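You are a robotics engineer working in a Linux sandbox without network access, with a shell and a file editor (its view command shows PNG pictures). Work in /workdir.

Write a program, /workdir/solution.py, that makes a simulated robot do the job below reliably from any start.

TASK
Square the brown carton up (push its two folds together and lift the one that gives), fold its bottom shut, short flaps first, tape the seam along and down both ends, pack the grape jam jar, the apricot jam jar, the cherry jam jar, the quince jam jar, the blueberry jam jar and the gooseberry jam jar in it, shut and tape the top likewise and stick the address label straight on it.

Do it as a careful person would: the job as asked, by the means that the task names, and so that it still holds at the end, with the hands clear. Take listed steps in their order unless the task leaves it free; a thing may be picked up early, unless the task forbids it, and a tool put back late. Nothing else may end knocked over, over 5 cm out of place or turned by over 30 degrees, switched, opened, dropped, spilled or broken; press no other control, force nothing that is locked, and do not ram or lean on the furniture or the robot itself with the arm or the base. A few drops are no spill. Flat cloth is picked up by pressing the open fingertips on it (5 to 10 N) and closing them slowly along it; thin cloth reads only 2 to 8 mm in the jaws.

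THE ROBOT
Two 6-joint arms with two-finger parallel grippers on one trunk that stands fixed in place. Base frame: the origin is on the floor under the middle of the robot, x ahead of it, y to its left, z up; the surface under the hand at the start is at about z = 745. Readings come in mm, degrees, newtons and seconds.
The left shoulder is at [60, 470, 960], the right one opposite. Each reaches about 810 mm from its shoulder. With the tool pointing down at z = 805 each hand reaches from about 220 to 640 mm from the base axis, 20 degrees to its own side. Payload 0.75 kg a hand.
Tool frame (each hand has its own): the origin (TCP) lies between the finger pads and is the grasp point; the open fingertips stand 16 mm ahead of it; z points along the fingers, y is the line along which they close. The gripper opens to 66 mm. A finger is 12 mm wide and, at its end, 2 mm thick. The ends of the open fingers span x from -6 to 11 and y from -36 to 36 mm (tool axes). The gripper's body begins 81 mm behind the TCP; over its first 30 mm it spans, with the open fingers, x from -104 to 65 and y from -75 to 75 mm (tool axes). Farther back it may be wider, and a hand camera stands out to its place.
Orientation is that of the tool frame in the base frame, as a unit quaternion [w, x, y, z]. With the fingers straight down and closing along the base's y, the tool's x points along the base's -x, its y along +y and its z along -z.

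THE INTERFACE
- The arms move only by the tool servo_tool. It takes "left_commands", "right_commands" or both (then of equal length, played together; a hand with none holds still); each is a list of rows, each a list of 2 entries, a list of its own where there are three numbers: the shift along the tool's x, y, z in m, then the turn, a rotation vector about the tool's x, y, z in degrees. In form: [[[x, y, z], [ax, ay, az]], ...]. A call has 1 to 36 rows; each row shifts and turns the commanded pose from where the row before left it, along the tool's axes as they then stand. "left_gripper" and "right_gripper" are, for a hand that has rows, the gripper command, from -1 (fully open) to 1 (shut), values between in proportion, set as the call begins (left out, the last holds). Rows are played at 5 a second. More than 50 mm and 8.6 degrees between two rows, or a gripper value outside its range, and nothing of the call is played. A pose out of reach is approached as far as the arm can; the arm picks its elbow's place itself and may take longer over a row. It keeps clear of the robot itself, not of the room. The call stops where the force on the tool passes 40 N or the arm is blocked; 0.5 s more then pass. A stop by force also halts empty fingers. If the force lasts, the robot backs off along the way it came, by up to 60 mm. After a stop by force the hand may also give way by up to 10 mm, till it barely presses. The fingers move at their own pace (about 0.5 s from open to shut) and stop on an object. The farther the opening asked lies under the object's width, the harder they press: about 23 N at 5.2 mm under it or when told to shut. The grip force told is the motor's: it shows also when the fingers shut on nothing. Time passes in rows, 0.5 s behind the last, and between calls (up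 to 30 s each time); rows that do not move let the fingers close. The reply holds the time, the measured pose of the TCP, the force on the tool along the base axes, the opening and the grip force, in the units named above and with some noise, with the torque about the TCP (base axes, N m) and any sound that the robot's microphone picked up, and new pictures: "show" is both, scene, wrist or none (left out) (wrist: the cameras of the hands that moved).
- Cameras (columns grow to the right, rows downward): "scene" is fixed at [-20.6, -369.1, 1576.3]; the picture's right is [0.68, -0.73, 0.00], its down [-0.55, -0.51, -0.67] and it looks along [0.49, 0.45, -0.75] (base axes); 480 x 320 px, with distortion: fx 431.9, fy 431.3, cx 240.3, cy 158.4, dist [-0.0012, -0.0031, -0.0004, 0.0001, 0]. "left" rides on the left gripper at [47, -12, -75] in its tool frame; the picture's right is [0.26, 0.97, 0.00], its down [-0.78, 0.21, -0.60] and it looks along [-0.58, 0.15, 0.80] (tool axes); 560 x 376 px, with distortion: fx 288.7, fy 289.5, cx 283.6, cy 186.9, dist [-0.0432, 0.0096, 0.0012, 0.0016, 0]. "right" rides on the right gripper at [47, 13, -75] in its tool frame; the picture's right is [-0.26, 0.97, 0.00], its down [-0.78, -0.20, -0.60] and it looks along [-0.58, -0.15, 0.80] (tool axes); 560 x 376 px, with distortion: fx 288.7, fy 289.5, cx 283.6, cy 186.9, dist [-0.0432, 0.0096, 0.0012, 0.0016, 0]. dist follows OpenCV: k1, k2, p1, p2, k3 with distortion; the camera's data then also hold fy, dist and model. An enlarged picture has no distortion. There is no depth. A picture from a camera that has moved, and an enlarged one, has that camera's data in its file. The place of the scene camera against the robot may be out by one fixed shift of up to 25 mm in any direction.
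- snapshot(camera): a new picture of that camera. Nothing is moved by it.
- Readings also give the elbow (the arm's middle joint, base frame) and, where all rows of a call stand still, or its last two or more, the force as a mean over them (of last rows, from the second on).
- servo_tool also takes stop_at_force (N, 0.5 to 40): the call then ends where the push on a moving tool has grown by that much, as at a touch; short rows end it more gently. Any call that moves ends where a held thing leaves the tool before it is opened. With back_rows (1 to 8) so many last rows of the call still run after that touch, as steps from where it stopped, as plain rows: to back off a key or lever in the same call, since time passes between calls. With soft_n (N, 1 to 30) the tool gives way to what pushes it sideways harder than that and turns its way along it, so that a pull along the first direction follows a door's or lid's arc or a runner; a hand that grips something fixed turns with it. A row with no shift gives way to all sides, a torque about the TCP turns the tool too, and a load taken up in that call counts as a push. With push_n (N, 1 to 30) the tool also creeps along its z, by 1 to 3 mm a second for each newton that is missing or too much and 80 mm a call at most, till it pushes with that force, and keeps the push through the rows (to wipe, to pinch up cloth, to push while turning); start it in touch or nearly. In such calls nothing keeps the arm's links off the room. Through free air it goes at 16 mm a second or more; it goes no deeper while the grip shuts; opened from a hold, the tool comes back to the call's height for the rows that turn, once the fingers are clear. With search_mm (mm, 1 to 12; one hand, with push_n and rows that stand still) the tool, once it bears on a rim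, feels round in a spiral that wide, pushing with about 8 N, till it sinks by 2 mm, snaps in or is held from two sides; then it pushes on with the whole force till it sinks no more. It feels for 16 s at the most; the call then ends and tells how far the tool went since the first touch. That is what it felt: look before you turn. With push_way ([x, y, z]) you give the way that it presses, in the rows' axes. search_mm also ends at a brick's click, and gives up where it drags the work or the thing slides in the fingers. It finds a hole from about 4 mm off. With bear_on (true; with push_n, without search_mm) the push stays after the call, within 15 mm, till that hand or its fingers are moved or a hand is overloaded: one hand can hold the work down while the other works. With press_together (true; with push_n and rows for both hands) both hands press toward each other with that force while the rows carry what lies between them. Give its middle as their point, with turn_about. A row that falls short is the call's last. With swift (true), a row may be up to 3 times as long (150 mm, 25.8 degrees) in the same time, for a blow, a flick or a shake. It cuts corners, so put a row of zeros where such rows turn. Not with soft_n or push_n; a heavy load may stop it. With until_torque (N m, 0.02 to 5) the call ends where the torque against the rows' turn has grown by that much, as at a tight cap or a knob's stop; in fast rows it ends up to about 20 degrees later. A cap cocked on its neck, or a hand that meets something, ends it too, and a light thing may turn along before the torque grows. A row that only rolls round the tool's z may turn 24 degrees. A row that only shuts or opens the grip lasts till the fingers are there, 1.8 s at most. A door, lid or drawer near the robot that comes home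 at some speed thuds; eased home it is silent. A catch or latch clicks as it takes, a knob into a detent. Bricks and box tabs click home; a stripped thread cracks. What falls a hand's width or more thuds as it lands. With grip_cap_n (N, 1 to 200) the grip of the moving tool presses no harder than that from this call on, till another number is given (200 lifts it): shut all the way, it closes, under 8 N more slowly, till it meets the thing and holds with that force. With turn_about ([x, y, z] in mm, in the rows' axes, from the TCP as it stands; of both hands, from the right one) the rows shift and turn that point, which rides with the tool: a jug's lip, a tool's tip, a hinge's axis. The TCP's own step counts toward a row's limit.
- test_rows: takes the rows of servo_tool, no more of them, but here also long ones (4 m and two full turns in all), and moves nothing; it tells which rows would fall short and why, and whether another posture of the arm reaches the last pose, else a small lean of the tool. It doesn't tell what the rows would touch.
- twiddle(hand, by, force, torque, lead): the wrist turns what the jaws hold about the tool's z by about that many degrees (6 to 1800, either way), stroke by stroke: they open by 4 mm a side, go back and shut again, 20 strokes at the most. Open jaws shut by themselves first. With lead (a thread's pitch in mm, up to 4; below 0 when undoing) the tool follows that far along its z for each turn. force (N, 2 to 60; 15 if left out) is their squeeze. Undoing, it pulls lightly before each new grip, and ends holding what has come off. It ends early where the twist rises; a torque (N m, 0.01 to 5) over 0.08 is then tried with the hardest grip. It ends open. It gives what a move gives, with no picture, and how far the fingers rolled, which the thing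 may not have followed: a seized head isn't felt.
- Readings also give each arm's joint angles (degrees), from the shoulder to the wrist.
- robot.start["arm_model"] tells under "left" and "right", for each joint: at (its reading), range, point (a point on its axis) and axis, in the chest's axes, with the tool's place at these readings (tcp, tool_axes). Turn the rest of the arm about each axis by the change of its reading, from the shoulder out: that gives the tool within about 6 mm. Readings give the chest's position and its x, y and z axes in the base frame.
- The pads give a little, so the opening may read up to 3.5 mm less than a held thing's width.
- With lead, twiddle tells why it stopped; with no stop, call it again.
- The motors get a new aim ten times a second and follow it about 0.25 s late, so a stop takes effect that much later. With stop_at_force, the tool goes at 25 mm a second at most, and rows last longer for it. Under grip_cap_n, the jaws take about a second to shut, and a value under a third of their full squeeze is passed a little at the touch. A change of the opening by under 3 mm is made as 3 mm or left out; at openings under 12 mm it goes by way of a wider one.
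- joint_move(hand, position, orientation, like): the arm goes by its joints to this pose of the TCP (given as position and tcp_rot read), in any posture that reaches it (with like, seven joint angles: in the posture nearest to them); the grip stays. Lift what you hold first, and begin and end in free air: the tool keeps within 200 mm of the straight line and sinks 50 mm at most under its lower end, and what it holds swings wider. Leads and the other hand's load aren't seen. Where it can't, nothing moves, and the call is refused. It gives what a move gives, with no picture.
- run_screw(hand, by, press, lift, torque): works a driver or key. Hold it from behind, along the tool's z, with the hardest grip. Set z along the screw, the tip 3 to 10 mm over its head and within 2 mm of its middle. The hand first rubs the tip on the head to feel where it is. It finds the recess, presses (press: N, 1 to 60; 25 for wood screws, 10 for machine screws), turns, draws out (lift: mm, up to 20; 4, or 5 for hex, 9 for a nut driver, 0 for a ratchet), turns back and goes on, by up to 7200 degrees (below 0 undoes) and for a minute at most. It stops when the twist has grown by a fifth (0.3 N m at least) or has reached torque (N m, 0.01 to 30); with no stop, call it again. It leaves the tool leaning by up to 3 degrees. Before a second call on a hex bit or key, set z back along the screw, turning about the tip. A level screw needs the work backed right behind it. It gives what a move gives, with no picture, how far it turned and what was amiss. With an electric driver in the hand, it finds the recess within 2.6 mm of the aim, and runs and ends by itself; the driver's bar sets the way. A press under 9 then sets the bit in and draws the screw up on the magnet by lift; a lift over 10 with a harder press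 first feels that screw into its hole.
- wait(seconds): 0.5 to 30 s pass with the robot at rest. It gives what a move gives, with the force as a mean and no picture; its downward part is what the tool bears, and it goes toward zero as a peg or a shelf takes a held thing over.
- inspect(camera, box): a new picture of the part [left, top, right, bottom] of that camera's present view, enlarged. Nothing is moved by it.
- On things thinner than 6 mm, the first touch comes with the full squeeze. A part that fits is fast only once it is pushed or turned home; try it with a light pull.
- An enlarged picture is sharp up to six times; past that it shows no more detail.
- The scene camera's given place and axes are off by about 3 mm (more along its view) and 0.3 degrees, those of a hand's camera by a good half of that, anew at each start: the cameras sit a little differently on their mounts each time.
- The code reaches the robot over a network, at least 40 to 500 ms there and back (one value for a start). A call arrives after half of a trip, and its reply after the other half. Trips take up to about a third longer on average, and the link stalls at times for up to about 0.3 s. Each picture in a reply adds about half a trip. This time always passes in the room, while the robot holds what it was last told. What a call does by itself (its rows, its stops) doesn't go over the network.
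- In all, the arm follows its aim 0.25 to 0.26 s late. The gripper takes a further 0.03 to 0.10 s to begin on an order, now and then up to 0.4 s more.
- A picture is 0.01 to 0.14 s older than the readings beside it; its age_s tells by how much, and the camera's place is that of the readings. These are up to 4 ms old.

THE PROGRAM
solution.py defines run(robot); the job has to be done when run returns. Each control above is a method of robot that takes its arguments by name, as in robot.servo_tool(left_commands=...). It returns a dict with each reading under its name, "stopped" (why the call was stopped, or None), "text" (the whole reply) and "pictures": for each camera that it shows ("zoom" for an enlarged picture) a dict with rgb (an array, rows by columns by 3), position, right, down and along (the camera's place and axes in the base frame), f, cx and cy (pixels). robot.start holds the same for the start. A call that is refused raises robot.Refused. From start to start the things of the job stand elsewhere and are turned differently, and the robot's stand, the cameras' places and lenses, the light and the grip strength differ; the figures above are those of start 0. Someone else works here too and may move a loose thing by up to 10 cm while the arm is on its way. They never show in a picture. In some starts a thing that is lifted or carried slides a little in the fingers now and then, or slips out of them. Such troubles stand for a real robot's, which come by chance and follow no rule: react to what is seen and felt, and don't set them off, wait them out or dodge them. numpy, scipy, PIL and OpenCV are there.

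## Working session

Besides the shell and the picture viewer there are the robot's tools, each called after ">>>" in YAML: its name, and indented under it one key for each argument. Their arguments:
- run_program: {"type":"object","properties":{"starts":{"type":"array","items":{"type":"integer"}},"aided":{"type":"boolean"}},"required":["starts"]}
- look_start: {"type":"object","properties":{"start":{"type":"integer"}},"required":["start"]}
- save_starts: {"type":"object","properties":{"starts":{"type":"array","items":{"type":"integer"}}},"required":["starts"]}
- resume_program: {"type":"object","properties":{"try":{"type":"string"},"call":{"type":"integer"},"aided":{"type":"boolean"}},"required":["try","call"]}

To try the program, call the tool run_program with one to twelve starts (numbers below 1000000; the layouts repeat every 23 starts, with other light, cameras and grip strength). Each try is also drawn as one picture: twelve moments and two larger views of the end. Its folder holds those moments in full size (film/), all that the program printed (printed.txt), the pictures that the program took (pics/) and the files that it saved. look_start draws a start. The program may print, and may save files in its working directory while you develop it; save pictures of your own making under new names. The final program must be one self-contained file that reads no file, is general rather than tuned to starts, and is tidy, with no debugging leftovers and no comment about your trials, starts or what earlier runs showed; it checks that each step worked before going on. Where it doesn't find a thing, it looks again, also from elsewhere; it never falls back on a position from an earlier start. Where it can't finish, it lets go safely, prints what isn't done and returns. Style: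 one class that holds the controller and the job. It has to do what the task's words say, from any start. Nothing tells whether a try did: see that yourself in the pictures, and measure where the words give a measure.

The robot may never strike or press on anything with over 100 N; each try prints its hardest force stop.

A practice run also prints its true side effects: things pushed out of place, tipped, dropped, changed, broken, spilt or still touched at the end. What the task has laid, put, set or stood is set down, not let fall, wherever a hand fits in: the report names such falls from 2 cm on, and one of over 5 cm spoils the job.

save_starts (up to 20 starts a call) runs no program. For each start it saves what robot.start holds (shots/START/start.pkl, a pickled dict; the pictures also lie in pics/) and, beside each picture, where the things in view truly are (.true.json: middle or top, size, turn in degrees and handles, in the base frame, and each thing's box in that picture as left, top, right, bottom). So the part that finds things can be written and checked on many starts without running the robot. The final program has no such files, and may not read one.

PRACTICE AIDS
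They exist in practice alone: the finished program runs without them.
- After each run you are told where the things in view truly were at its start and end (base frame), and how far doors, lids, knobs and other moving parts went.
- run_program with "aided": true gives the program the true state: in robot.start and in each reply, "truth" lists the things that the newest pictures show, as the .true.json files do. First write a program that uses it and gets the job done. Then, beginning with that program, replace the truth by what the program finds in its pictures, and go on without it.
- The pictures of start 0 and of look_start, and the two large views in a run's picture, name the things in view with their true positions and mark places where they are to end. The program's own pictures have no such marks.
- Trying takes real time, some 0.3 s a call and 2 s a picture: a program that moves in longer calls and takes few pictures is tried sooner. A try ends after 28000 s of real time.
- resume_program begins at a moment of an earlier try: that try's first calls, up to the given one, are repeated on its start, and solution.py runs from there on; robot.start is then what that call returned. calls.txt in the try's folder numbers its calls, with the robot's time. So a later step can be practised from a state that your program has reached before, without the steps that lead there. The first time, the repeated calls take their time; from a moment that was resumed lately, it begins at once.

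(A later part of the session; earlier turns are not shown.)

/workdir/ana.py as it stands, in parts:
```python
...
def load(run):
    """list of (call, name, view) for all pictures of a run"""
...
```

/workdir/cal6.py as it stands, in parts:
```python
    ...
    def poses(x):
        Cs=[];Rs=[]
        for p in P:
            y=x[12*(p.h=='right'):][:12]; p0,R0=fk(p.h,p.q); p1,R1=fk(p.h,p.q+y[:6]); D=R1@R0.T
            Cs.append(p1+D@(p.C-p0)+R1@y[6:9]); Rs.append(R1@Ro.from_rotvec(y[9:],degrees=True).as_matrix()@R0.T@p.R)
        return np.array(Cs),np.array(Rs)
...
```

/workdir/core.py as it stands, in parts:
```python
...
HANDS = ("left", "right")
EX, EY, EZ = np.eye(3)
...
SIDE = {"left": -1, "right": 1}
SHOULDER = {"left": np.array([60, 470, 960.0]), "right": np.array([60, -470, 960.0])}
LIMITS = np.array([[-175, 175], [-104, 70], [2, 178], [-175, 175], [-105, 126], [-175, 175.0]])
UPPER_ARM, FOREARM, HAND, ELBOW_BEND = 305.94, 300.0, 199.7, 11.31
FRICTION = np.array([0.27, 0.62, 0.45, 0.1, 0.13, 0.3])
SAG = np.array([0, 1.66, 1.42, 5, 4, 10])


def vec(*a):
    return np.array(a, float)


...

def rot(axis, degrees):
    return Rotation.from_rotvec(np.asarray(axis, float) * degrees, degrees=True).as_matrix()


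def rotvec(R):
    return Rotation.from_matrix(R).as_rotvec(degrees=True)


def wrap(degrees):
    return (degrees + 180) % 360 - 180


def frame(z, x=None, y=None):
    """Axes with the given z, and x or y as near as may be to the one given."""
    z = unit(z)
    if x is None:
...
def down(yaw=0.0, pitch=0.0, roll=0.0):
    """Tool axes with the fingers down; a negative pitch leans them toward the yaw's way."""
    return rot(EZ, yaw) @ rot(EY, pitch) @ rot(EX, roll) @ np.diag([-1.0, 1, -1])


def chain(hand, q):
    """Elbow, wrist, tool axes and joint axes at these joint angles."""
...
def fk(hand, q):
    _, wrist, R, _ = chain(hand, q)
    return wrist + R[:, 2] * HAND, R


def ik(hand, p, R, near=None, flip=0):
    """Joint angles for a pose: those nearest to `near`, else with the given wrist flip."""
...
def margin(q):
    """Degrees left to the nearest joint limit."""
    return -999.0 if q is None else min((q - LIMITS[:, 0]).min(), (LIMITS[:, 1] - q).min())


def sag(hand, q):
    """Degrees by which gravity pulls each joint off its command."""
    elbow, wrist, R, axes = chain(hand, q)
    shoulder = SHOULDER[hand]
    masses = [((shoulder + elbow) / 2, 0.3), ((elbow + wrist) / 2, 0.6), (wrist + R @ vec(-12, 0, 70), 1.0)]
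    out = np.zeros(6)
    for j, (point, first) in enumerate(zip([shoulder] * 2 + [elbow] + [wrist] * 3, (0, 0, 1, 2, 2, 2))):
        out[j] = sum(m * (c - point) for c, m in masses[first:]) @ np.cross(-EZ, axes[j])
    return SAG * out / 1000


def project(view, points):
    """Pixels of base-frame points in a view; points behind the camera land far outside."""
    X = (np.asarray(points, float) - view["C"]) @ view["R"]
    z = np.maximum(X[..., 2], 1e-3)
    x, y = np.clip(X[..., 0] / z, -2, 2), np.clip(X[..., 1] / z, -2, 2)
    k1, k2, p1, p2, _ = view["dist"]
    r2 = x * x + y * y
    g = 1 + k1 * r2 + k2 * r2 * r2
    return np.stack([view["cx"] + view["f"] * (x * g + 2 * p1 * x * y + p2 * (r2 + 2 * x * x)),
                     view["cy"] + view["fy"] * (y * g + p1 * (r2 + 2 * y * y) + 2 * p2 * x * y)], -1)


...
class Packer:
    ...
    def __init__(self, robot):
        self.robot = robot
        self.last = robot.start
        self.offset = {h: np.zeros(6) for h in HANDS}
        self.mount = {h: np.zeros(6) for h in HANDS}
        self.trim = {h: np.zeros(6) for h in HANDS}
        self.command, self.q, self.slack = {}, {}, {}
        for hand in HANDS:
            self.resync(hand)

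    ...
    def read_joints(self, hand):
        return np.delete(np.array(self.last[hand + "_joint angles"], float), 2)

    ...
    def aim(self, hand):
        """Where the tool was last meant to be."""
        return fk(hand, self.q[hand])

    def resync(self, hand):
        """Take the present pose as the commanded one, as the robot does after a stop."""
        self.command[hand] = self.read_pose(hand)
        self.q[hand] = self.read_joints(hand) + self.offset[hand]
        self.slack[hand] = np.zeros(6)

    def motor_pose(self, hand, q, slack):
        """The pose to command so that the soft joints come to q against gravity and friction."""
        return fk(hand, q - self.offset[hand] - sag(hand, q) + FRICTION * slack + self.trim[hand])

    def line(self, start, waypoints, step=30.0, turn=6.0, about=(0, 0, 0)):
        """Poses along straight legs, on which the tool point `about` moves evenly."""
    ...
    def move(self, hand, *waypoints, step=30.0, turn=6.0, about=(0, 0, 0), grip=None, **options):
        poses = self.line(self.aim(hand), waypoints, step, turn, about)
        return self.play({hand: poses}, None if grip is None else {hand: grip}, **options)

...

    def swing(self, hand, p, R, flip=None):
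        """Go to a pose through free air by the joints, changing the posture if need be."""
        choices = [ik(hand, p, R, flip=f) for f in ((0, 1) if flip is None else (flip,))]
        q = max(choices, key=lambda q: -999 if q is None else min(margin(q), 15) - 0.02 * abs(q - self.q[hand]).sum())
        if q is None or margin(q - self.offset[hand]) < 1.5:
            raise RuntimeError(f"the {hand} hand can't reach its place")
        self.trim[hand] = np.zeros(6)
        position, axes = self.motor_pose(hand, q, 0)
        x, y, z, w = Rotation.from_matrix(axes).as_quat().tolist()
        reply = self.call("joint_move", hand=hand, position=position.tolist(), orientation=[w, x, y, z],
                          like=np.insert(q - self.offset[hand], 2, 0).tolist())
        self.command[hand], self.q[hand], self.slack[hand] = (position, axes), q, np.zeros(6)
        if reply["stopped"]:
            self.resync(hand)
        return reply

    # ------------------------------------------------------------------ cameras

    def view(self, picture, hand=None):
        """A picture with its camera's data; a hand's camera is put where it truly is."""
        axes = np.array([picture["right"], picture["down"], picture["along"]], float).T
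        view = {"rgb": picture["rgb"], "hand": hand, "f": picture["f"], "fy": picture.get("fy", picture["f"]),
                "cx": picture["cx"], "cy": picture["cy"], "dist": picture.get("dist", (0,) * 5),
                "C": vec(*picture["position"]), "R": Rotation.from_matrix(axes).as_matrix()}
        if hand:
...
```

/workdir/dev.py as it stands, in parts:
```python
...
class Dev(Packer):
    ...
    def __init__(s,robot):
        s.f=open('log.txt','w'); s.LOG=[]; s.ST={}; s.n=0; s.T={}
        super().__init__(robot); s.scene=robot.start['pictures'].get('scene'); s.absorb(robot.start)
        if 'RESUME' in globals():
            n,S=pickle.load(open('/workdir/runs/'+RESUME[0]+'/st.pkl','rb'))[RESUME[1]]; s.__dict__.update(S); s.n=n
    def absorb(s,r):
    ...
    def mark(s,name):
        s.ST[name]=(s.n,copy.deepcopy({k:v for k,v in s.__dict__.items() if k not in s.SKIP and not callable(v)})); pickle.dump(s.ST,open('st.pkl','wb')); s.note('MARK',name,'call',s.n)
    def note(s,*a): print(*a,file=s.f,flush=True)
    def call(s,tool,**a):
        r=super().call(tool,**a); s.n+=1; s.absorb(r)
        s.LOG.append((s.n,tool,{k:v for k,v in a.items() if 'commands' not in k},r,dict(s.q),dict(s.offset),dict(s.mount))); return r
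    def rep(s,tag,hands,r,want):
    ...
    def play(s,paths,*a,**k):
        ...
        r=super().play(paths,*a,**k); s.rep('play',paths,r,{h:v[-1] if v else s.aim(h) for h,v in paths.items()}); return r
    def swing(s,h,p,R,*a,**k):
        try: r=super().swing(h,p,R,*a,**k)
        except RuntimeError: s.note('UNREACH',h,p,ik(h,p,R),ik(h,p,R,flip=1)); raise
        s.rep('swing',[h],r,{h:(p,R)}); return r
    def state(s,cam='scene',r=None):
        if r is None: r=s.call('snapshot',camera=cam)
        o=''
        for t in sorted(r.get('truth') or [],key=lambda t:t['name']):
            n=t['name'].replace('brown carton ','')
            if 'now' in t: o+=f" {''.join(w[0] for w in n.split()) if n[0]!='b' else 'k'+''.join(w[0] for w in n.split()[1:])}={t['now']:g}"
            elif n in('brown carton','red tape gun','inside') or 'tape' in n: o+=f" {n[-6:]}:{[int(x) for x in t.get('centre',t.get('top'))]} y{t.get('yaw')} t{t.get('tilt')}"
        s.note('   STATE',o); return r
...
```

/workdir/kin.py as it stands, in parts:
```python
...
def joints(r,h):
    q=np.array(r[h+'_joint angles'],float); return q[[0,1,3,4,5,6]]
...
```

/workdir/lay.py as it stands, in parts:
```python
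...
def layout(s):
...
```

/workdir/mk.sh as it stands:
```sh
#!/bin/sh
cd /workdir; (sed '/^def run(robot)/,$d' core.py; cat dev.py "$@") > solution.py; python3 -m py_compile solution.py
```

View /workdir/v/b.png

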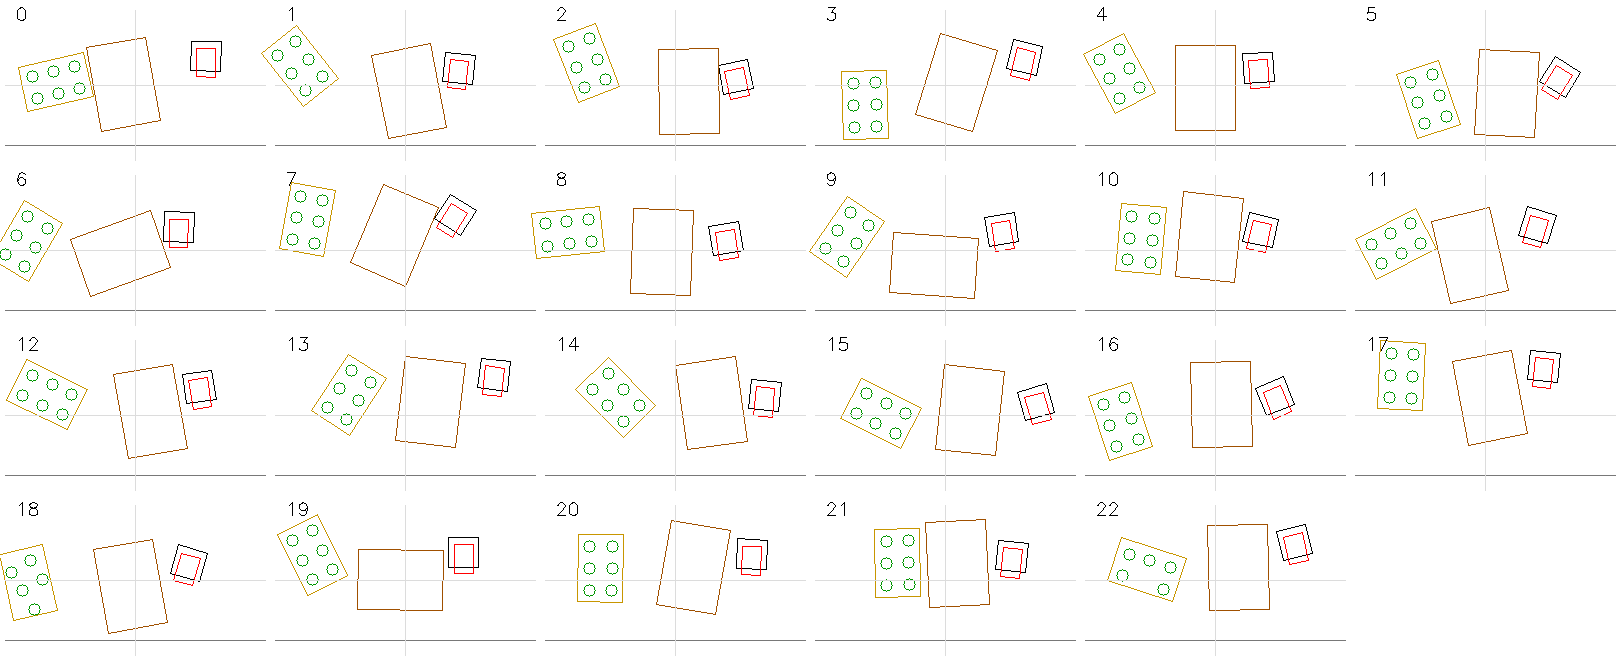

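```bash
cd /workdir && ls -la v/ runs/003_start7/pics runs/004_start1/pics runs/005_start1/pics runs/006_start9/pics runs/017_start19/pics runs/019_start19/pics| grep -v json | awk '{print $NF}' | tr '\n' ' '; cat mont.py; cat e6.py; cat e7.py
```

```text
runs/003_start7/pics: 900 . .. 000_left.png 000_right.png 000_scene.png  runs/004_start1/pics: 8552 . .. 000_left.png 000_right.png 000_scene.png 002_right.png 002_scene.png 003_zoom.png 004_zoom.png 005_zoom.png 006_zoom.png 007_right.png 007_scene.png 008_right.png 008_scene.png 009_right.png 009_scene.png 010_right.png 010_scene.png 011_right.png 011_scene.png 012_right.png 012_scene.png 013_right.png 013_scene.png 014_right.png 014_scene.png 015_right.png 015_scene.png 016_zoom.png 017_zoom.png  runs/005_start1/pics: 6164 . .. 000_left.png 000_right.png 000_scene.png 008_left.png 009_left.png 010_left.png 012_left.png 013_left.png 015_left.png 016_left.png 018_left.png 019_left.png 021_left.png 022_left.png 024_left.png 047_right.png 051_right.png 055_right.png 059_right.png 063_right.png 067_right.png  runs/006_start9/pics: 4604 . .. 000_left.png 000_right.png 000_scene.png 011_scene.png 014_zoom.png 017_scene.png 019_scene.png 020_zoom.png 022_scene.png 024_scene.png 025_zoom.png 027_scene.png 029_scene.png 031_scene.png 032_zoom.png 034_scene.png 035_zoom.png  runs/017_start19/pics: 5528 . .. 000_left.png 000_right.png 000_scene.png 005_right.png 008_right.png 010_right.png 013_right.png 014_scene.png 018_right.png 019_scene.png 024_zoom.png 027_zoom.png 028_right.png 030_zoom.png 031_right.png 034_zoom.png 035_right.png 037_zoom.png 038_right.png 041_zoom.png 042_right.png  runs/019_start19/pics: 3300 . .. 070_right.png 075_right.png 077_zoom.png 078_right.png 083_zoom.png 085_right.png 088_zoom.png 089_right.png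 093_zoom.png 095_right.png 098_zoom.png 099_right.png 103_zoom.png  v/: 7912 . .. a.png b.png m0.png m1.png import cv2,numpy as np,sys,os,glob
def mont(files,cols=3,scale=1.0,out='v/m.png',rot=False):
    ims=[]
    for f in files:
        im=cv2.imread(f) if isinstance(f,str) else f
        if rot: im=np.ascontiguousarray(im[::-1,::-1])
        if scale!=1: im=cv2.resize(im,None,fx=scale,fy=scale,interpolation=cv2.INTER_CUBIC if scale>1 else cv2.INTER_AREA)
        if isinstance(f,str): cv2.putText(im,os.path.basename(f)[:-4],(3,16),0,0.55,(255,255,0),2)
        ims.append(im)
    H=max(i.shape[0] for i in ims);W=max(i.shape[1] for i in ims)
    rows=(len(ims)+cols-1)//cols
    M=np.zeros((rows*H,cols*W,3),np.uint8)
    for k,im in enumerate(ims): M[k//cols*H:k//cols*H+im.shape[0],k%cols*W:k%cols*W+im.shape[1]]=im
    cv2.imwrite(out,M)
if __name__=='__main__':
    mont(sys.argv[4:],int(sys.argv[2]),float(sys.argv[3]),sys.argv[1])
RESUME=('018_start19','n')
def job(b):
    pose=lambda o,Rg:(o+Rg@b.gp,Rg@b.gR)
    at=lambda P,Rg:pose(P-Rg@ROLLER,Rg)
    s=EY
    b.move('left',(vec(330,170,830),None),(vec(330,170,772),None),step=15)
    for psi,z in ((-10,755),(-40,758),(38,752)):
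        Rg=gun_axes(s,psi); y0=-110 if psi<0 else -20
        b.move('right',at(vec(380,y0,810),Rg),step=20,turn=4); gstate(b,'right')
        b.move('right',at(vec(380,y0,z),Rg),step=5); b.zoom((380,y0,780),70); gstate(b,'right')
        b.move('right',at(vec(380,y0+40,z+3),Rg),step=3)
        b.move('right',at(vec(380,y0+45,800),Rg),step=5); b.zoom((380,y0+20,780),70)
def job(b):
    b.cached_cal(19)
    b.swing('right',vec(380,-170,900),down(0,0))
    b.swing('left',*cam_at('left',vec(380,-170,960),380,-90,0))
    for yaw,g in ((0,66),(90,66),(90,0)):
        b.move('right',(vec(380,-170,900),down(yaw,0)),grip=g); b.grip('right',g); wzoom(b,'left',(380,-170,975),110)
```

```bash
cd /workdir && python3 mont.py v/a.png 2 1 runs/004_start1/pics/00[3-6]_zoom.png runs/004_start1/pics/01[67]_zoom.png; python3 mont.py v/b.png 3 0.7 runs/019_start19/pics/*zoom.png
```

```text
(no output)
```

View /workdir/v/a.png

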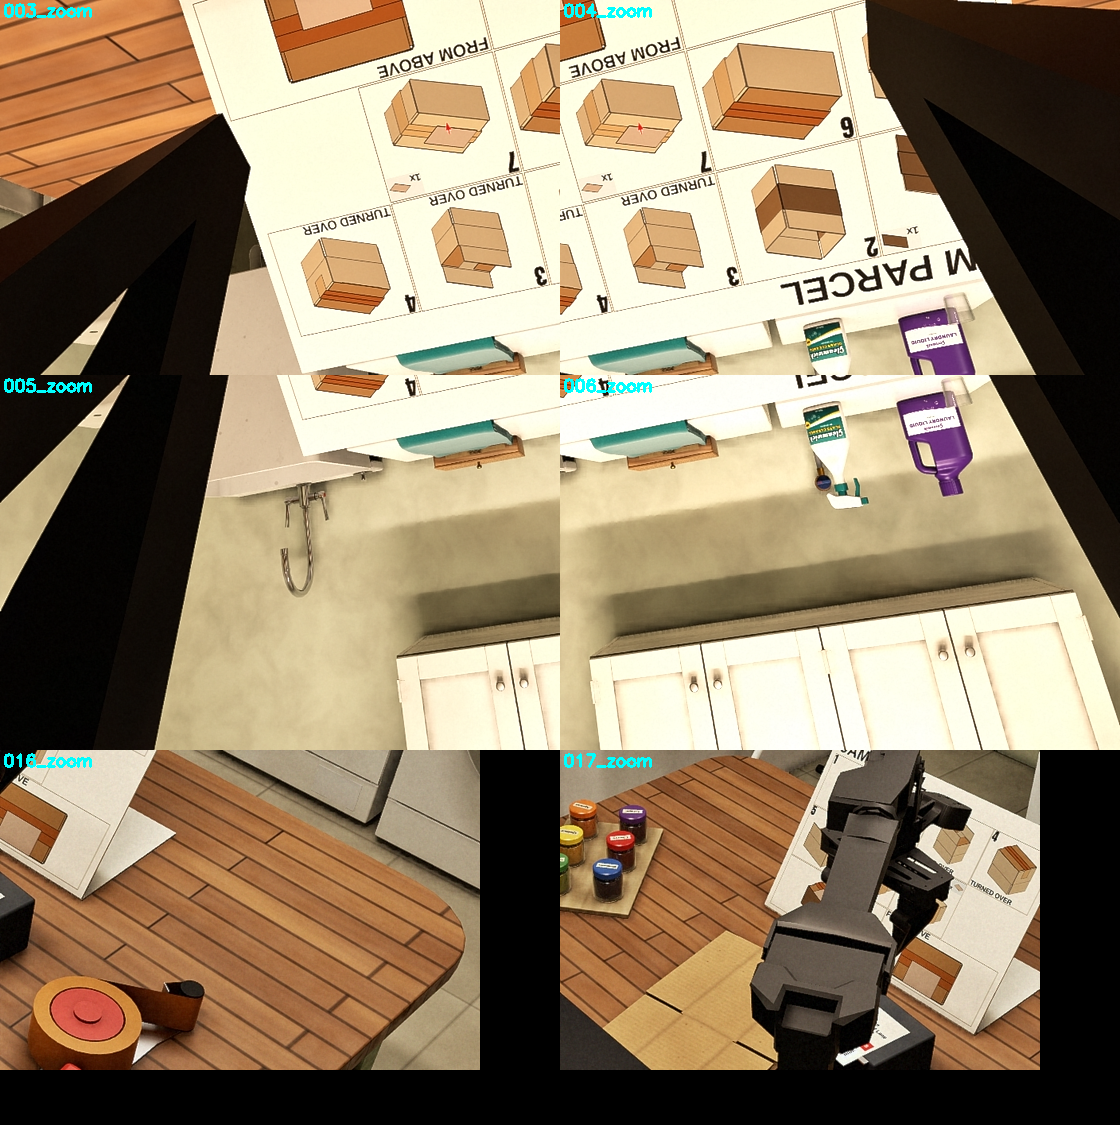

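View /workdir/v/b.png

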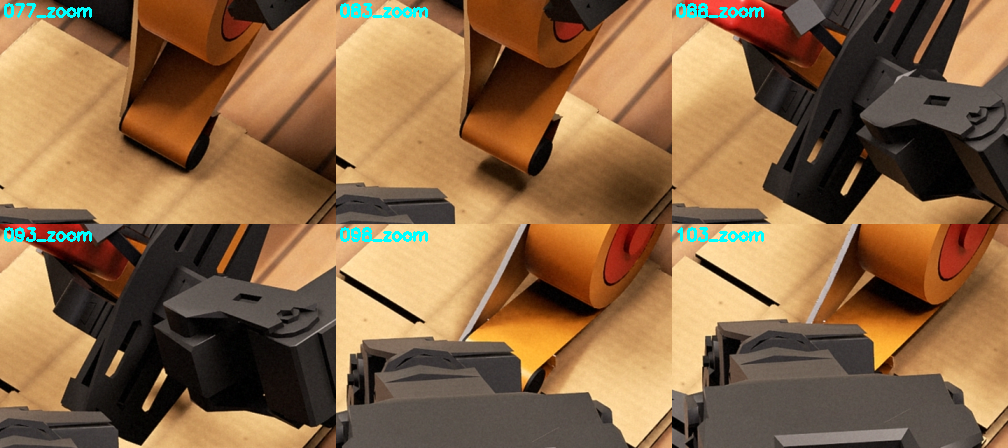

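```bash
cd /workdir && cut -c1-230 runs/022_start19/log.txt | tail -22; python3 - <<'E'
import pickle
L=pickle.load(open('/workdir/runs/022_start19/log.pkl','rb'))
for n,tool,a,r,*_ in L[::-1]:
    if r.get('truth'):
        for t in r['truth']:
            if 'carton' in t['name']: print({k:v for k,v in t.items() if k!='box'})
        break
E
cat runs/022_start19/printed.txt | head; ls runs/022_start19
```

```text
19 play t52 |l [356 48 910] e[-4 -5 10] r[-1 0 -1] F[0 -2 6] w40
   STATE  carton:[339, -59, 749] y96.0 t2 kbf=-1.3 ktf=0.5 kw=96 lbf=6 ltf=0.4 lw=84 rbf=-0 rtf=-0
20 play t54 |l [362 79 928] e[0 1 -1] r[0 0 0] F[0 -1 -1] w40
   STATE  carton:[339, -59, 747] y96.0 t0 kbf=-1.3 ktf=0.5 kw=106.6 lbf=5.9 ltf=0.4 lw=73.4 rbf=-0 rtf=-0
   STATE  carton:[339, -59, 747] y96.0 t0 kbf=-1.3 ktf=0.5 kw=106.6 lbf=5.9 ltf=0.4 lw=73.4 rbf=-0 rtf=-0
22 play t59 |l [359 22 908] e[1 1 7] r[0 0 0] F[-4 5 3] w40
23 play t62 |l [356 -70 875] e[5 3 8] r[0 0 0] F[4 -4 3] w40
   STATE  carton:[309, -75, 752] y107.0 t3 kbf=-4.7 ktf=0.5 kw=45.9 fbf=1 lbf=9 ltf=0.4 lw=134.1 rbf=-0
24 play t66 |l [359 28 905] e[1 -1 1] r[0 0 0] F[4 -5 0] w40
   STATE  carton:[319, -72, 748] y100.0 t1 kbf=-1.1 ktf=0.5 kw=92.5 lbf=6.2 ltf=0.4 lw=87.5 rbf=-2.7 rtf=1.3
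25 play t68 |l [361 55 932] e[1 1 -1] r[0 0 0] F[3 -2 -1] w40
   STATE  carton:[320, -36, 761] y100.0 t8 kbf=-1.1 ktf=0.5 kw=97.2 fbf=1 ltf=0.4 lw=82.8 rbf=-2.3 rtf=1.3
   STATE  carton:[320, -36, 761] y100.0 t8 kbf=-1.1 ktf=0.5 kw=97.2 ltf=0.4 lw=82.8 rbf=-2.3 rtf=1.3 rw=82.8
27 play t73 |l [360 23 902] e[2 2 2] r[0 0 0] F[-1 1 0] w40
28 play t77 |l [357 -85 869] e[7 5 18] r[0 0 0] F[-13 23 9] w41
   STATE  carton:[305, -90, 750] y104.0 t2 kbf=-17.7 ktf=0.5 kw=45 fbf=0.1 ltf=0.4 lw=135 rbf=-0.6 rw=135
29 play t80 |l [354 5 906] e[-2 0 1] r[0 0 -1] F[-6 7 -2] w40
   STATE  carton:[316, -78, 748] y103.0 t1 kbf=-5.2 ktf=0.5 kw=84.6 ltf=0.4 lw=95.4 rbf=1 rtf=1.5 rw=95.4
30 play t82 |l [359 31 933] e[1 1 0] r[0 0 0] F[4 -6 0] w40
   STATE  carton:[317, -78, 747] y102.0 t0 kbf=-5.2 ktf=0.5 kw=91.7 lbf=9.7 ltf=0.4 lw=88.3 rbf=1 rw=88.3
   STATE  carton:[317, -78, 747] y102.0 t0 kbf=-5.2 ktf=0.5 kw=91.7 lbf=9.7 ltf=0.4 lw=88.3 rbf=1 rw=88.3
32 play t88 |l [359 23 907] e[2 1 6] r[0 0 0] F[-6 10 0] w40
{'name': 'brown carton', 'centre': [317.0, -78.0, 747.0], 'size': [200.0, 96.0, 4.0], 'yaw': 102.0, 'tilt': 0, 'foot_top_z': [745.0, 749.0]}
{'name': 'brown carton back bottom flap', 'centre': [400.0, -60.0, 893.0], 'handles': [[420.0, -22.0, 896.0]], 'moves': 'turns', 'axis': [-0.21, 0.98, 0.0], 'pivot': [365.0, -67.0, 890.0], 'now': -5.2, 'shut_open': [90.0, 0.0]}
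{'name': 'brown carton right bottom flap', 'centre': [374.0, 38.0, 818.0], 'handles': [[401.0, 43.0, 796.0]], 'moves': 'turns', 'axis': [-0.01, -0.01, -1.0], 'pivot': [339.0, 31.0, 819.0], 'now': 0.9, 'shut_open': [90.0, 0.0]}
{'name': 'brown carton back wall', 'centre': [318.0, -77.0, 891.0], 'moves': 'turns', 'axis': [0.98, 0.21, -0.01], 'pivot': [297.0, 21.0, 889.0], 'now': 90.4, 'shut_open': [90.0, 0.0]}
{'name': 'brown carton right wall', 'centre': [296.0, 22.0, 819.0], 'moves': 'turns', 'axis': [0.98, 0.21, -0.01], 'pivot': [296.0, 19.0, 749.0], 'now': 89.6, 'shut_open': [90.0, 0.0]}
{'name': 'brown carton left wall', 'centre': [339.0, -177.0, 819.0], 'moves': 'turns', 'axis': [0.98, 0.21, -0.01], 'pivot': [339.0, -175.0, 889.0], 'now': 89.6, 'shut_open': [90.0, 0.0]}
{'name': 'brown carton left top flap', 'centre': [261.0, -194.0, 820.0], 'handles': [[234.0, -199.0, 820.0]], 'moves': 'turns', 'axis': [-0.01, -0.01, -1.0], 'pivot': [296.0, -187.0, 820.0], 'now': 0.4, 'shut_open': [90.0, 0.0]}
{'name': 'brown carton right top flap', 'centre': [218.0, 4.0, 820.0], 'handles': [[192.0, -2.0, 820.0]], 'moves': 'turns', 'axis': [0.01, 0.01, 1.0], 'pivot': [253.0, 13.0, 819.0], 'now': 1.5, 'shut_open': [90.0, 0.0]}
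{'name': 'brown carton back top flap', 'centre': [236.0, -95.0, 891.0], 'handles': [[209.0, -101.0, 891.0]], 'moves': 'turns', 'axis': [0.21, -0.98, 0.0], 'pivot': [271.0, -87.0, 891.0], 'now': 0.5, 'shut_open': [90.0, 0.0]}
calls.txt
film
film.png
log.pkl
log.txt
pics
printed.txt
solution.py
st.pkl
```

```bash
cd /workdir && python3 - <<'E'
s=open('core.py').read()
s=s.replace('''def rot(axis, degrees):
    return Rotation.from_rotvec(np.asarray(axis, float) * degrees, degrees=True).as_matrix()


def rotvec(R):
    return Rotation.from_matrix(R).as_rotvec(degrees=True)
''','''def rot(axis, degrees):
    return cv2.Rodrigues(np.asarray(axis, float) * np.radians(degrees))[0]


def rotvec(R):
    return Rotation.from_matrix(R).as_rotvec(degrees=True)


def cos(degrees):
    return np.cos(np.radians(degrees))


def sin(degrees):
    return np.sin(np.radians(degrees))
''')
s=s.replace('''def sag(hand, q):
    """Degrees by which gravity pulls each joint off its command."""
    elbow, wrist, R, axes = chain(hand, q)
    shoulder = SHOULDER[hand]
    masses = [((shoulder + elbow) / 2, 0.3), ((elbow + wrist) / 2, 0.6), (wrist + R @ vec(-12, 0, 70), 1.0)]
''','''def sag(hand, q, load):
    """Degrees by which gravity pulls each joint off its command; load is a mass and its place in the tool."""
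    elbow, wrist, R, axes = chain(hand, q)
    shoulder = SHOULDER[hand]
    masses = [((shoulder + elbow) / 2, 0.3), ((elbow + wrist) / 2, 0.6), (wrist + R @ vec(-12, 0, 70), 1.0),
              (wrist + R @ (load[1] + HAND * EZ), load[0])]
''')
s=s.replace("sag(hand, q) + FRICTION","sag(hand, q, self.load[hand]) + FRICTION")
s=s.replace("""        self.command, self.q, self.slack = {}, {}, {}
""","""        self.load = {h: NO_LOAD for h in HANDS}
        self.command, self.q, self.slack = {}, {}, {}
""")
s=s.replace("SAG = np.array([0, 1.66, 1.42, 5, 4, 10])\n","SAG = np.array([0, 1.66, 1.42, 5, 4, 10])\nNO_LOAD = 0.0, np.zeros(3)\n")
s=s.replace('''def project(view, points):''','''def block(low, high, place=(0, 0, 0), axes=np.eye(3)):
    """A box from corner to corner in the given frame, as its middle, axes and half sizes."""
    low, high = vec(*low), vec(*high)
    return place + axes @ (low + high) / 2, axes, abs(high - low) / 2


def skin(box, spacing=15.0):
    """Points all over the faces of a box."""
    middle, axes, half = box
    grid = np.stack(np.meshgrid(*[np.linspace(-1, 1, 2 + int(2 * h / spacing)) for h in half]), -1).reshape(-1, 3)
    return middle + (grid[abs(grid).max(1) == 1] * half) @ axes.T


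def gaps(points, boxes):
    """Each point's distance from the nearest box; negative inside one."""
    out = np.full(len(points), 999.0)
    for middle, axes, half in boxes:
        d = abs((points - middle) @ axes) - half
        out = np.minimum(out, np.sqrt((np.maximum(d, 0) ** 2).sum(1)) + np.minimum(d.max(1), 0))
    return out


# The gripper's body in the tool frame: rail, hand camera, depth camera and motor.
BODY = [block((-22, -75, -108), (22, 75, -81)), block((20, -28, -104), (65, 28, -76)),
        block((-104, -23, -147), (-40, 23, -103)), block((-42, -32, -200), (28, 32, -108))]
BODY_SKIN = np.concatenate([skin(box, 22) for box in BODY])
PLATFORM = block((-300, -700, 780), (175, 700, 833))


def finger_skin(width, start=0.0):
    """Points on the edges of both tapered fingers, from `start` mm behind their tips."""
    t = np.linspace(start, 90, 7)
    x, inner, outer = np.minimum(6 + 0.33 * t, 30), 0.09 * t, np.minimum(2 + 0.42 * t, 24)
    return np.concatenate([np.c_[a * x, b * (width / 2 + y), 16 - t]
                           for a in (-1, 1) for b in (-1, 1) for y in (inner, outer)])


def arm_shape(hand, q, width=66.0, start=0.0):
    """Points and radii that cover the gripper and the forearm."""
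    elbow, wrist, R, _ = chain(hand, q)
    tool = wrist + (np.r_[BODY_SKIN, finger_skin(width, start)] + HAND * EZ) @ R.T
    links = np.linspace(wrist, elbow, 9)
    return np.r_[tool, links], np.r_[np.zeros(len(tool)), np.full(len(links), 42.0)]


def clearance(hand, q, boxes, width=66.0, start=0.0):
    points, radii = arm_shape(hand, q, width, start)
    return (gaps(points, boxes) - radii).min()


def arms_apart(q):
    """Least distance between the two arms at these joint angles."""
    elbow, wrist, R, _ = chain("left", q["left"])
    p = wrist + HAND * R[:, 2]
    boxes = [(p + R @ middle, R, half) for middle, _, half in BODY]
    boxes += [block((-20, -45, -81), (20, 45, -20), p, R),
              block((-40, -40, -30), (40, 40, FOREARM), wrist, frame(elbow - wrist, x=EZ + 0.01))]
    return clearance("right", q["right"], boxes)


def project(view, points):''')
open('core.py','w').write(s)
E
cat > t1.py <<'E'
from core import *
import time
np.set_printoptions(precision=1,suppress=True,linewidth=200)
t=time.time()
for i in range(1000): q=ik('left',vec(350,100,850),down(10,10))
print(time.time()-t)
t=time.time()
for i in range(1000): c=clearance('left',q,[PLATFORM]*8)
print(time.time()-t,c,len(BODY_SKIN))
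obs=[PLATFORM,block((0,-900,700),(900,900,745)),block((427,-294,745),(570,-176,821)),block((375,265,745),(625,475,812))]
def squeeze(M,a,side,pt,alpha,rho,cam,over=0):
    """M: middle, a: squeeze axis toward left; pt: contact offset; rho: lean about a"""
    up=rot(a,rho)@EZ; out=side*a
    z=-(out*cos(alpha)+up*sin(alpha)); R=frame(z,x=cam*up)
    xdown=R[:,0]*np.sign(R[:,0]@-out)
    return M+pt+out*(103.5-over)-16*z-6*xdown,R
for yaw in (102,90,60):
  a=rot(EZ,yaw)@EX; M0=vec(317,-78,818.5); M1=vec(330,-40,863.5)
  for alpha in (35,45,55):
   for rho in (15,30,45):
    o=''
    for hand,side in (('left',1),('right',-1)):
     for cam in (1,-1):
      for flip in (0,):
        q=None; Q=[]
        for t in np.linspace(0,1,10):
            Rr=rot(a,-90*t); p,R=squeeze(M0+(M1-M0)*t+EZ*30*np.sin(np.pi*t),a,side,Rr@EZ*20,alpha,rho-90*t,cam)
            q=ik(hand,p,R,q,flip); Q.append(q)
            if q is None: break
        if q is None: o+=' none'; continue
        Q=np.array(Q); o+=f" |{hand[0]}{cam:2d} m{min(map(margin,Q)):4.0f} J5 {abs(Q[:,4]).min():3.0f} c{min(clearance(hand,q,obs) for q in Q):4.0f}"
    print(yaw,alpha,rho,o)
E
python3 t1.py
```

```text
0.05255436897277832
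0.3914637565612793 157.32646817673907 280
102 35 15  |l 1 m -36 J5  21 c  -4 |l-1 m -89 J5  21 c  -4 |r 1 m  31 J5  48 c  21 |r-1 m -79 J5  48 c  21
102 35 30  |l 1 m -33 J5  21 c   2 |l-1 m -78 J5  21 c   2 |r 1 m  35 J5  47 c   8 |r-1 m -60 J5  47 c   8
102 35 45  |l 1 m -25 J5  21 c  12 |l-1 m -64 J5  21 c  12 |r 1 m  32 J5  47 c  -7 |r-1 m -36 J5  47 c  -7
102 45 15  |l 1 m -58 J5   4 c -14 |l-1 m -98 J5   4 c -14 |r 1 m  13 J5  34 c  27 |r-1 m -83 J5  34 c  27
102 45 30  |l 1 m  41 J5   6 c  -1 |l-1 m  41 J5   6 c  -1 |r 1 m  20 J5  33 c  17 |r-1 m -66 J5  33 c  17
102 45 45  |l 1 m -51 J5   4 c  16 |l-1 m -84 J5   4 c  16 |r 1 m  32 J5  34 c  -1 |r-1 m -40 J5  34 c  -1
102 55 15  |l 1 m -82 J5  13 c -15 |l-1 m  39 J5  13 c -15 |r 1 m  -8 J5  18 c  33 |r-1 m -87 J5  18 c  33
102 55 30  |l 1 m -83 J5  14 c   3 |l-1 m  40 J5  14 c   3 |r 1 m  -1 J5  19 c  20 |r-1 m -75 J5  19 c  20
102 55 45  |l 1 m -81 J5  13 c  22 |l-1 m  34 J5  13 c  22 |r 1 m  18 J5  18 c   8 |r-1 m -51 J5  18 c   8
90 35 15  |l 1 m  -8 J5  27 c  23 |l-1 m -83 J5  27 c  23 |r 1 m   4 J5  40 c  23 |r-1 m -83 J5  40 c  23
90 35 30  |l 1 m  -3 J5  28 c  26 |l-1 m -69 J5  28 c  26 |r 1 m  10 J5  39 c  26 |r-1 m -67 J5  39 c  26
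90 35 45  |l 1 m   8 J5  29 c  42 |l-1 m -50 J5  29 c  42 |r 1 m  22 J5  39 c  15 |r-1 m -48 J5  39 c  15
90 45 15  |l 1 m -27 J5  11 c  18 |l-1 m -90 J5  11 c  18 |r 1 m -17 J5  24 c  18 |r-1 m -85 J5  24 c  18
90 45 30  |l 1 m -24 J5  13 c  19 |l-1 m -80 J5  13 c  19 |r 1 m -11 J5  23 c  19 |r-1 m -74 J5  23 c  19
90 45 45  |l 1 m -14 J5  13 c  42 |l-1 m -65 J5  13 c  42 |r 1 m   2 J5  23 c  15 |r-1 m -56 J5  23 c  15
90 55 15  |l 1 m  30 J5   6 c   9 |l-1 m  40 J5   6 c   9 |r 1 m  28 J5   9 c   9 |r-1 m  28 J5   9 c   9
90 55 30  |l 1 m  34 J5   5 c  19 |l-1 m  27 J5   5 c  19 |r 1 m -34 J5   6 c  19 |r-1 m -86 J5   6 c  19
90 55 45  |l 1 m  26 J5   5 c  42 |l-1 m  26 J5   5 c  42 |r 1 m  33 J5   8 c  15 |r-1 m  33 J5   8 c  15
60 35 15  |l 1 m  19 J5  52 c  40 |l-1 m -61 J5  52 c  43 |r 1 m -68 J5  31 c -26 |r-1 m -91 J5  31 c -26
60 35 30  |l 1 m  12 J5  52 c  43 |l-1 m -40 J5  52 c  65 |r 1 m -66 J5  27 c -18 |r-1 m -83 J5  27 c -18
60 35 45  |l 1 m   3 J5  53 c  46 |l-1 m -15 J5  53 c  58 |r 1 m -61 J5  24 c  -5 |r-1 m -73 J5  24 c   1
60 45 15  |l 1 m  20 J5  39 c  43 |l-1 m -69 J5  39 c  59 |r 1 m -85 J5  11 c -26 |r-1 m-100 J5  11 c -26
60 45 30  |l 1 m  10 J5  39 c  53 |l-1 m -47 J5  39 c  69 |r 1 m -84 J5   8 c -10 |r-1 m -96 J5   8 c -10
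60 45 45  none none |r 1 m  32 J5   7 c   8 |r-1 m  32 J5   7 c   8
60 55 15  |l 1 m  19 J5  25 c  48 |l-1 m -77 J5  25 c  62 |r 1 m  24 J5   8 c -23 |r-1 m  20 J5   8 c -23
60 55 30  |l 1 m   5 J5  26 c  65 |l-1 m -57 J5  26 c  70 |r 1 m -82 J5  10 c  -3 |r-1 m  37 J5  10 c  -3
60 55 45  none none |r 1 m -82 J5  13 c  12 |r-1 m  39 J5  13 c  12
```

```bash
cd /workdir && python3 - <<'E'
s=open('core.py').read()
s=s.replace('''def arms_apart(q):''','''def follow(hand, poses, q):
    """Joint angles along the poses, going on from q; None if one is out of reach."""
    out = []
    for p, R in poses:
        q = ik(hand, p, R, q)
        if q is None:
            return None
        out.append(q)
    return np.array(out)


def ease(hand, poses, boxes=(), width=66.0, start=0.0, q=None):
    """How well a path suits the arm (below 0: not at all), and its joint angles in the best posture."""
    best = -999.0, None
    for first in [q] if q is not None else [ik(hand, *poses[0], flip=f) for f in (0, 1)]:
        angles = None if first is None else follow(hand, poses, first)
        if angles is not None:
            value = min(2 * ((angles - LIMITS[:, 0]).min() - 6), 2 * ((LIMITS[:, 1] - angles).min() - 6),
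                        2 * (abs(angles[:, 4]).min() - 10), 2 * (angles[:, 2].min() - 28))
            if value > best[0]:
                best = value, angles
    if best[0] > -20 and len(boxes):
        best = min([best[0]] + [clearance(hand, q, boxes, width, start) - 4 for q in best[1]]), best[1]
    return best


def arms_apart(q):''')
open('core.py','w').write(s)
E
cat > t1.py <<'E'
from core import *
import time,itertools
np.set_printoptions(precision=1,suppress=True,linewidth=200)
obs=[PLATFORM,block((0,-900,700),(900,900,745)),block((427,-294,745),(570,-176,821)),block((375,265,745),(625,475,812))]
def squeeze(M,a,side,pt,alpha,rho,cam,over=0):
    up=rot(a,rho)@EZ; out=side*a
    z=-(out*cos(alpha)+up*sin(alpha)); R=frame(z,x=cam*up)
    xdown=R[:,0]*np.sign(R[:,0]@-out)
    return M+pt+out*(103.5-over)-16*z-6*xdown,R
for yaw in (135,102,90,75,60,45):
  a=rot(EZ,yaw)@EX; M0=vec(320,-50,818.5); M1=vec(350,-20,863.5)
  for hand,side in (('left',1),('right',-1)):
    res=[]
    for alpha,rho,cam in itertools.product((15,25,35,45,55,65),(0,15,30,45,60),(1,-1)):
        P=[squeeze(M0+(M1-M0)*t+EZ*30*np.sin(np.pi*t),a,side,rot(a,-90*t)@EZ*20,alpha,rho-90*t,cam) for t in np.linspace(0,1,10)]
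        v,Q=ease(hand,P,obs); res.append((round(v),alpha,rho,cam))
    res.sort(reverse=True); print(yaw,hand,res[:8])
E
python3 t1.py
```

```text
135 left [(28, 65, 60, -1), (15, 65, 45, -1), (0, 65, 30, -1), (0, 55, 60, -1), (-2, 55, 45, -1), (-2, 45, 45, -1), (-7, 45, 60, -1), (-10, 55, 30, -1)]
135 right [(14, 65, 15, 1), (14, 65, 15, -1), (9, 65, 30, 1), (9, 55, 30, 1), (5, 65, 0, 1), (5, 65, 0, -1), (1, 55, 15, 1), (1, 55, 15, -1)]
102 left [(31, 65, 45, -1), (31, 25, 60, -1), (29, 35, 60, -1), (28, 65, 60, -1), (24, 15, 60, -1), (23, 35, 45, -1), (23, 25, 45, -1), (23, 15, 45, -1)]
102 right [(24, 35, 0, 1), (22, 45, 15, -1), (20, 35, 0, -1), (17, 25, 0, -1), (15, 35, 15, 1), (15, 35, 15, -1), (14, 55, 30, -1), (13, 55, 15, -1)]
90 left [(53, 25, 30, -1), (43, 35, 45, -1), (41, 35, 60, -1), (41, 35, 30, -1), (41, 25, 45, -1), (38, 25, 15, -1), (38, 15, 15, -1), (37, 35, 60, 1)]
90 right [(30, 25, 0, 1), (29, 25, 15, 1), (29, 25, 15, -1), (29, 15, 15, -1), (27, 35, 15, -1), (23, 45, 15, -1), (23, 15, 30, -1), (22, 45, 30, -1)]
75 left [(45, 35, 15, -1), (43, 35, 30, -1), (41, 25, 30, -1), (38, 45, 30, -1), (35, 45, 15, -1), (34, 25, 15, -1), (33, 25, 45, -1), (32, 45, 30, 1)]
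75 right [(29, 35, 60, -1), (28, 65, 45, -1), (23, 25, 60, -1), (23, 15, 60, -1), (16, 25, 45, -1), (15, 15, 45, -1), (15, 15, 30, -1), (14, 35, 45, -1)]
60 left [(35, 55, 0, -1), (34, 55, 15, 1), (34, 55, 15, -1), (34, 45, 15, 1), (34, 45, 15, -1), (31, 35, 15, -1), (28, 35, 15, 1), (27, 25, 15, -1)]
60 right [(37, 65, 60, -1), (23, 65, 45, -1), (17, 35, 60, -1), (8, 55, 45, -1), (6, 55, 60, -1), (3, 25, 60, -1), (0, 65, 30, -1), (-3, 35, 45, -1)]
45 left [(16, 65, 0, 1), (16, 65, 0, -1), (6, 55, 0, 1), (6, 55, 0, -1), (6, 35, 0, 1), (6, 35, 0, -1), (5, 45, 0, 1), (5, 45, 0, -1)]
45 right [(28, 65, 60, -1), (15, 65, 45, -1), (0, 65, 30, -1), (0, 45, 60, -1), (0, 45, 45, -1), (-1, 55, 60, -1), (-6, 55, 45, -1), (-7, 55, 30, 1)]
```

```bash
cd /workdir && python3 - <<'E'
s=open('core.py').read()
a=s.index('    def swing(self'); b=s.index('    # ------------------------------------------------------------------ cameras')
s=s[:a]+'''    def swing(self, hand, q):
        """Go straight to these joint angles, by the joints."""
        self.trim[hand] = np.zeros(6)
        position, axes = self.motor_pose(hand, q, 0)
        x, y, z, w = Rotation.from_matrix(axes).as_quat().tolist()
        reply = self.call("joint_move", hand=hand, position=position.tolist(), orientation=[w, x, y, z],
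                          like=np.insert(q - self.offset[hand], 2, 0).tolist())
        self.command[hand], self.q[hand], self.slack[hand] = (position, axes), q, np.zeros(6)
        if reply["stopped"]:
            self.resync(hand)
        return reply

    def room(self, hand, q, boxes):
        """Distance of the arm and its load from the boxes and from the other arm."""
        room = min(clearance(hand, q, boxes), arms_apart({**self.q, hand: q}))
        if len(self.held[hand]):
            p, R = fk(hand, q)
            room = min(room, gaps(p + self.held[hand] @ R.T, boxes).min())
        return room

    def route(self, hand, goal):
        """Joint angles by way of which the arm gets to the goal through free air."""
        start, boxes = self.q[hand], self.obstacles()
        ends = [(q, self.room(hand, q, boxes)) for q in (start, goal)]

        def free(a, b):
            for q in np.linspace(a, b, 3 + int(abs(b - a).max() / 4))[1:-1]:
                need = min([30] + [room - 3 + 0.5 * abs(q - end).max() for end, room in ends])
                if self.room(hand, q, boxes) < need:
                    return False
            return True

        def exits(q):
            p, R = fk(hand, q)
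            ways = [ik(hand, p + up * EZ - back * R[:, 2], R, q) for up, back in ((70, 0), (50, 50), (150, 0), (130, 80))]
            return [[]] + [[way] for way in ways if margin(way) > 6 and free(q, way)]

        random = np.random.default_rng(0)
        pairs = sorted(itertools.product(exits(start), exits(goal)), key=lambda pair: len(pair[0] + pair[1]))
        for attempt in range(len(pairs) + 400):
            out, back = pairs[attempt % len(pairs)]
            between = []
            if attempt >= len(pairs):
                share = random.random(6) if attempt % 2 else random.random()
                q = start + (goal - start) * share + random.normal([0, -15, -10, 0, 0, 0], [15, 15, 15, 20, 20, 20])
                if margin(q) < 8 or abs(q[4]) < 12 or q[2] < 30:
                    continue
                between = [q]
            legs = (out or [start]) + between + (back or [goal])
            if all(free(a, b) for a, b in zip(legs, legs[1:])):
                return out + between + back + [goal]
        raise RuntimeError(f"the {hand} arm finds no free way")

    def travel(self, hand, goal):
        for q in self.route(hand, goal):
            self.swing(hand, q)

    def go(self, hand, *poses):
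        """Travel to the first pose, in the posture that suits all of them best."""
        value, angles = ease(hand, self.line(poses[0], poses))
        if value < -10:
            raise RuntimeError(f"the {hand} hand can't reach its place")
        self.travel(hand, angles[0])

'''+s[b:]
s=s.replace('import cv2\n','import itertools\n\nimport cv2\n')
s=s.replace("""        self.command, self.q, self.slack = {}, {}, {}
""","""        self.held = {h: () for h in HANDS}
        self.command, self.q, self.slack = {}, {}, {}
""")
s=s.replace('''def block(low''','''def carton_boxes(middle, axes, bottom=70.0, top=70.0):
    """The carton with its flaps standing out by so much; its x is the long way and its z goes to the top."""
    return [block((-LONG, -SHORT, -HIGH - bottom), (LONG, SHORT, HIGH + top), middle, axes)]


def block(low''')
s=s.replace("NO_LOAD = 0.0, np.zeros(3)\n","NO_LOAD = 0.0, np.zeros(3)\n\n# The carton's half sizes outside, and its board.\nLONG, SHORT, HIGH, BOARD = 103.5, 73.5, 48.5, 3.5\n")
open('core.py','w').write(s)
s=open('dev.py').read()
a=s.index('    def swing('); b=s.index('    def state(')
s=s[:a]+'''    def swing(s,h,q):
        r=super().swing(h,q); s.rep('swing',[h],r,{h:fk(h,q)}); 
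        if abs(s.read_joints(h)+s.offset[h]-q).max()>5: s.note('   POSTURE',q,s.read_joints(h))
        return r
    def obstacles(s): return s.fixed+s.extra
    def world(s,start):
        import sys; sys.path.insert(0,'/workdir'); import lay; L=lay.layout(start)
        f=lambda k,lo,hi: block(lo,hi,vec(*L[k][0],745),rot(EZ,L[k][1]))
        s.fixed=[PLATFORM,block((0,-900,700),(900,900,745)),f('feeder',(-60,-84,0),(60,59,76)),f('board',(-135,-90,0),(135,90,10)),f('board',(-117,-72,0),(117,72,68)),block((0,-300,0),(20,300,400),vec(640,0,745),rot(EY,20))]; s.extra=[]
    def carton(s):
        """middle, axes from the truth of the front wall and a flap"""
        r=s.call('snapshot',camera='scene'); s.state(r=r); T={t['name'].replace('brown carton ',''):t for t in r['truth']}
        W={k:vec(*T[n]['centre']) for k,n in(('f','brown carton'),('k','back wall'),('l','left wall'),('r','right wall')) if n in T}
        Z=-vec(*[T[n] for n in('back wall','left wall','right wall') if n in T][0]['axis'])
        if 'f' in W and 'k' in W: M=(W['f']+W['k'])/2; X=np.cross(W['f']-W['k'],Z)
        else: M=(W['l']+W['r'])/2; X=W['r']-W['l']
        return M,frame(Z,x=X)
'''+s[b:]
s=s.replace("s.__dict__.update(S); s.n=n","s.__dict__.update(S); s.n=n")
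open('dev.py','w').write(s)
E
cat > sk.py <<'E'
def squeeze_pose(M,out,half,up,alpha,cam,over=0):
    R=frame(-(out*cos(alpha)+up*sin(alpha)),x=cam*up)
    return M+out*(half-over)-16*R[:,2]-6*R[:,0]*np.sign(R[:,0]@-out),R
def carry(b,M0,A0,M1,A1,axis,spot,bottom=70,top=70,over=11):
    """axis: index of the squeezed local axis; spot: local contact offset"""
    half=(LONG,SHORT)[axis]; corners=skin(carton_boxes(np.zeros(3),np.eye(3),bottom,top)[0],999)
    v=rotvec(A1@A0.T); n=max(4,int(np.linalg.norm(v)/5),int(np.linalg.norm(M1-M0)/15)); path=[(M0,A0)]
    for t in np.linspace(0,1,n+1):
        A=rot(v,t)@A0; M=M0+(M1-M0)*t; M[2]=745+12-(corners@A.T)[:,2].min(); path.append((M,A))
    path.append((M1+4*EZ,A1)); path.append((M1-2*EZ,A1))
    b.note('carton room',min(gaps(M+skin(carton_boxes(np.zeros(3),np.eye(3),bottom,top)[0],30)@A.T,b.fixed[:1]+b.fixed[2:]).min() for M,A in path))
    plan={}
    for hand in HANDS:
        o=np.eye(3)[axis]*np.sign((A0+A1)[1,axis])*-SIDE[hand]; best=(-999,)
        for alpha,rho,cam in itertools.product((15,25,35,45,55,65),range(-75,76,15),(1,-1)):
            up=rot(o,rho)@A0.T@EZ
            if (A1@up)[2]<0.2: continue
            f=lambda M,A,ov,up=up,alpha=alpha,cam=cam,o=o:squeeze_pose(M+A@spot,A@o,half,A@up,alpha,cam,ov)
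            P=[f(M0,A0,-30)]+[f(M,A,0) for M,A in path[::2]]+[f(M1,A1,0),f(M1,A1,-30)]
            val,Q=ease(hand,P,b.fixed)
            if val>0: val=min(val,*[clearance(hand,q,carton_boxes(M,A,bottom,top),66,60)+15 for q,(M,A) in((Q[1],path[0]),)])
            if val>best[0]: best=(val,Q,f,alpha,rho,cam)
        plan[hand]=best; b.note(hand,best[0],best[3:],best[1][0],best[1][-1])
    b.extra=carton_boxes(M0,A0,bottom,top)
    for hand in HANDS: b.travel(hand,plan[hand][1][0])
    f={h:plan[h][2] for h in HANDS}
    go=lambda L,step,turn=6,**k:b.play({h:b.line(b.aim(h),[f[h](*a) for a in L],step,turn) for h in HANDS},**k)
    go([(M0,A0,-8)],12,grips={h:66 for h in HANDS}); b.state(r=go([(M0,A0,over)],3,show='scene'))
    k=len(path)//2
    b.state(r=go([(M,A,over) for M,A in path[1:k]],20,show='scene'))
    b.state(r=go([(M,A,over) for M,A in path[k:]],20,show='scene'))
    go([(M1,A1,-5)],3); b.state(r=go([(M1,A1,-35)],10,show='scene'))
    b.extra=carton_boxes(M1,A1,bottom,top)
E
cat > e9.py <<'E'
RESUME=('022_start19','b')
def job(b):
    b.world(19); b.n=32; b.resync('left'); b.resync('right')
    b.move('left',(b.aim('left')[0]+vec(0,20,30),None),(b.aim('left')[0]+vec(0,40,90),None),step=10)
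    M,A=b.carton(); b.note(M,A)
    A1=frame(-EZ,x=EY*np.sign(A[1,0]))
    carry(b,M,A,vec(340,0,863.5),A1,0,A.T@EZ*20)
    M,A=b.carton(); b.note(M,A); b.mark('up')
E
./mk.sh sk.py e9.py; tail -3 runs/022_start19/calls.txt
```

```text
30 82.4 s servo_tool
31 82.9 s inspect
32 88.0 s servo_tool
```

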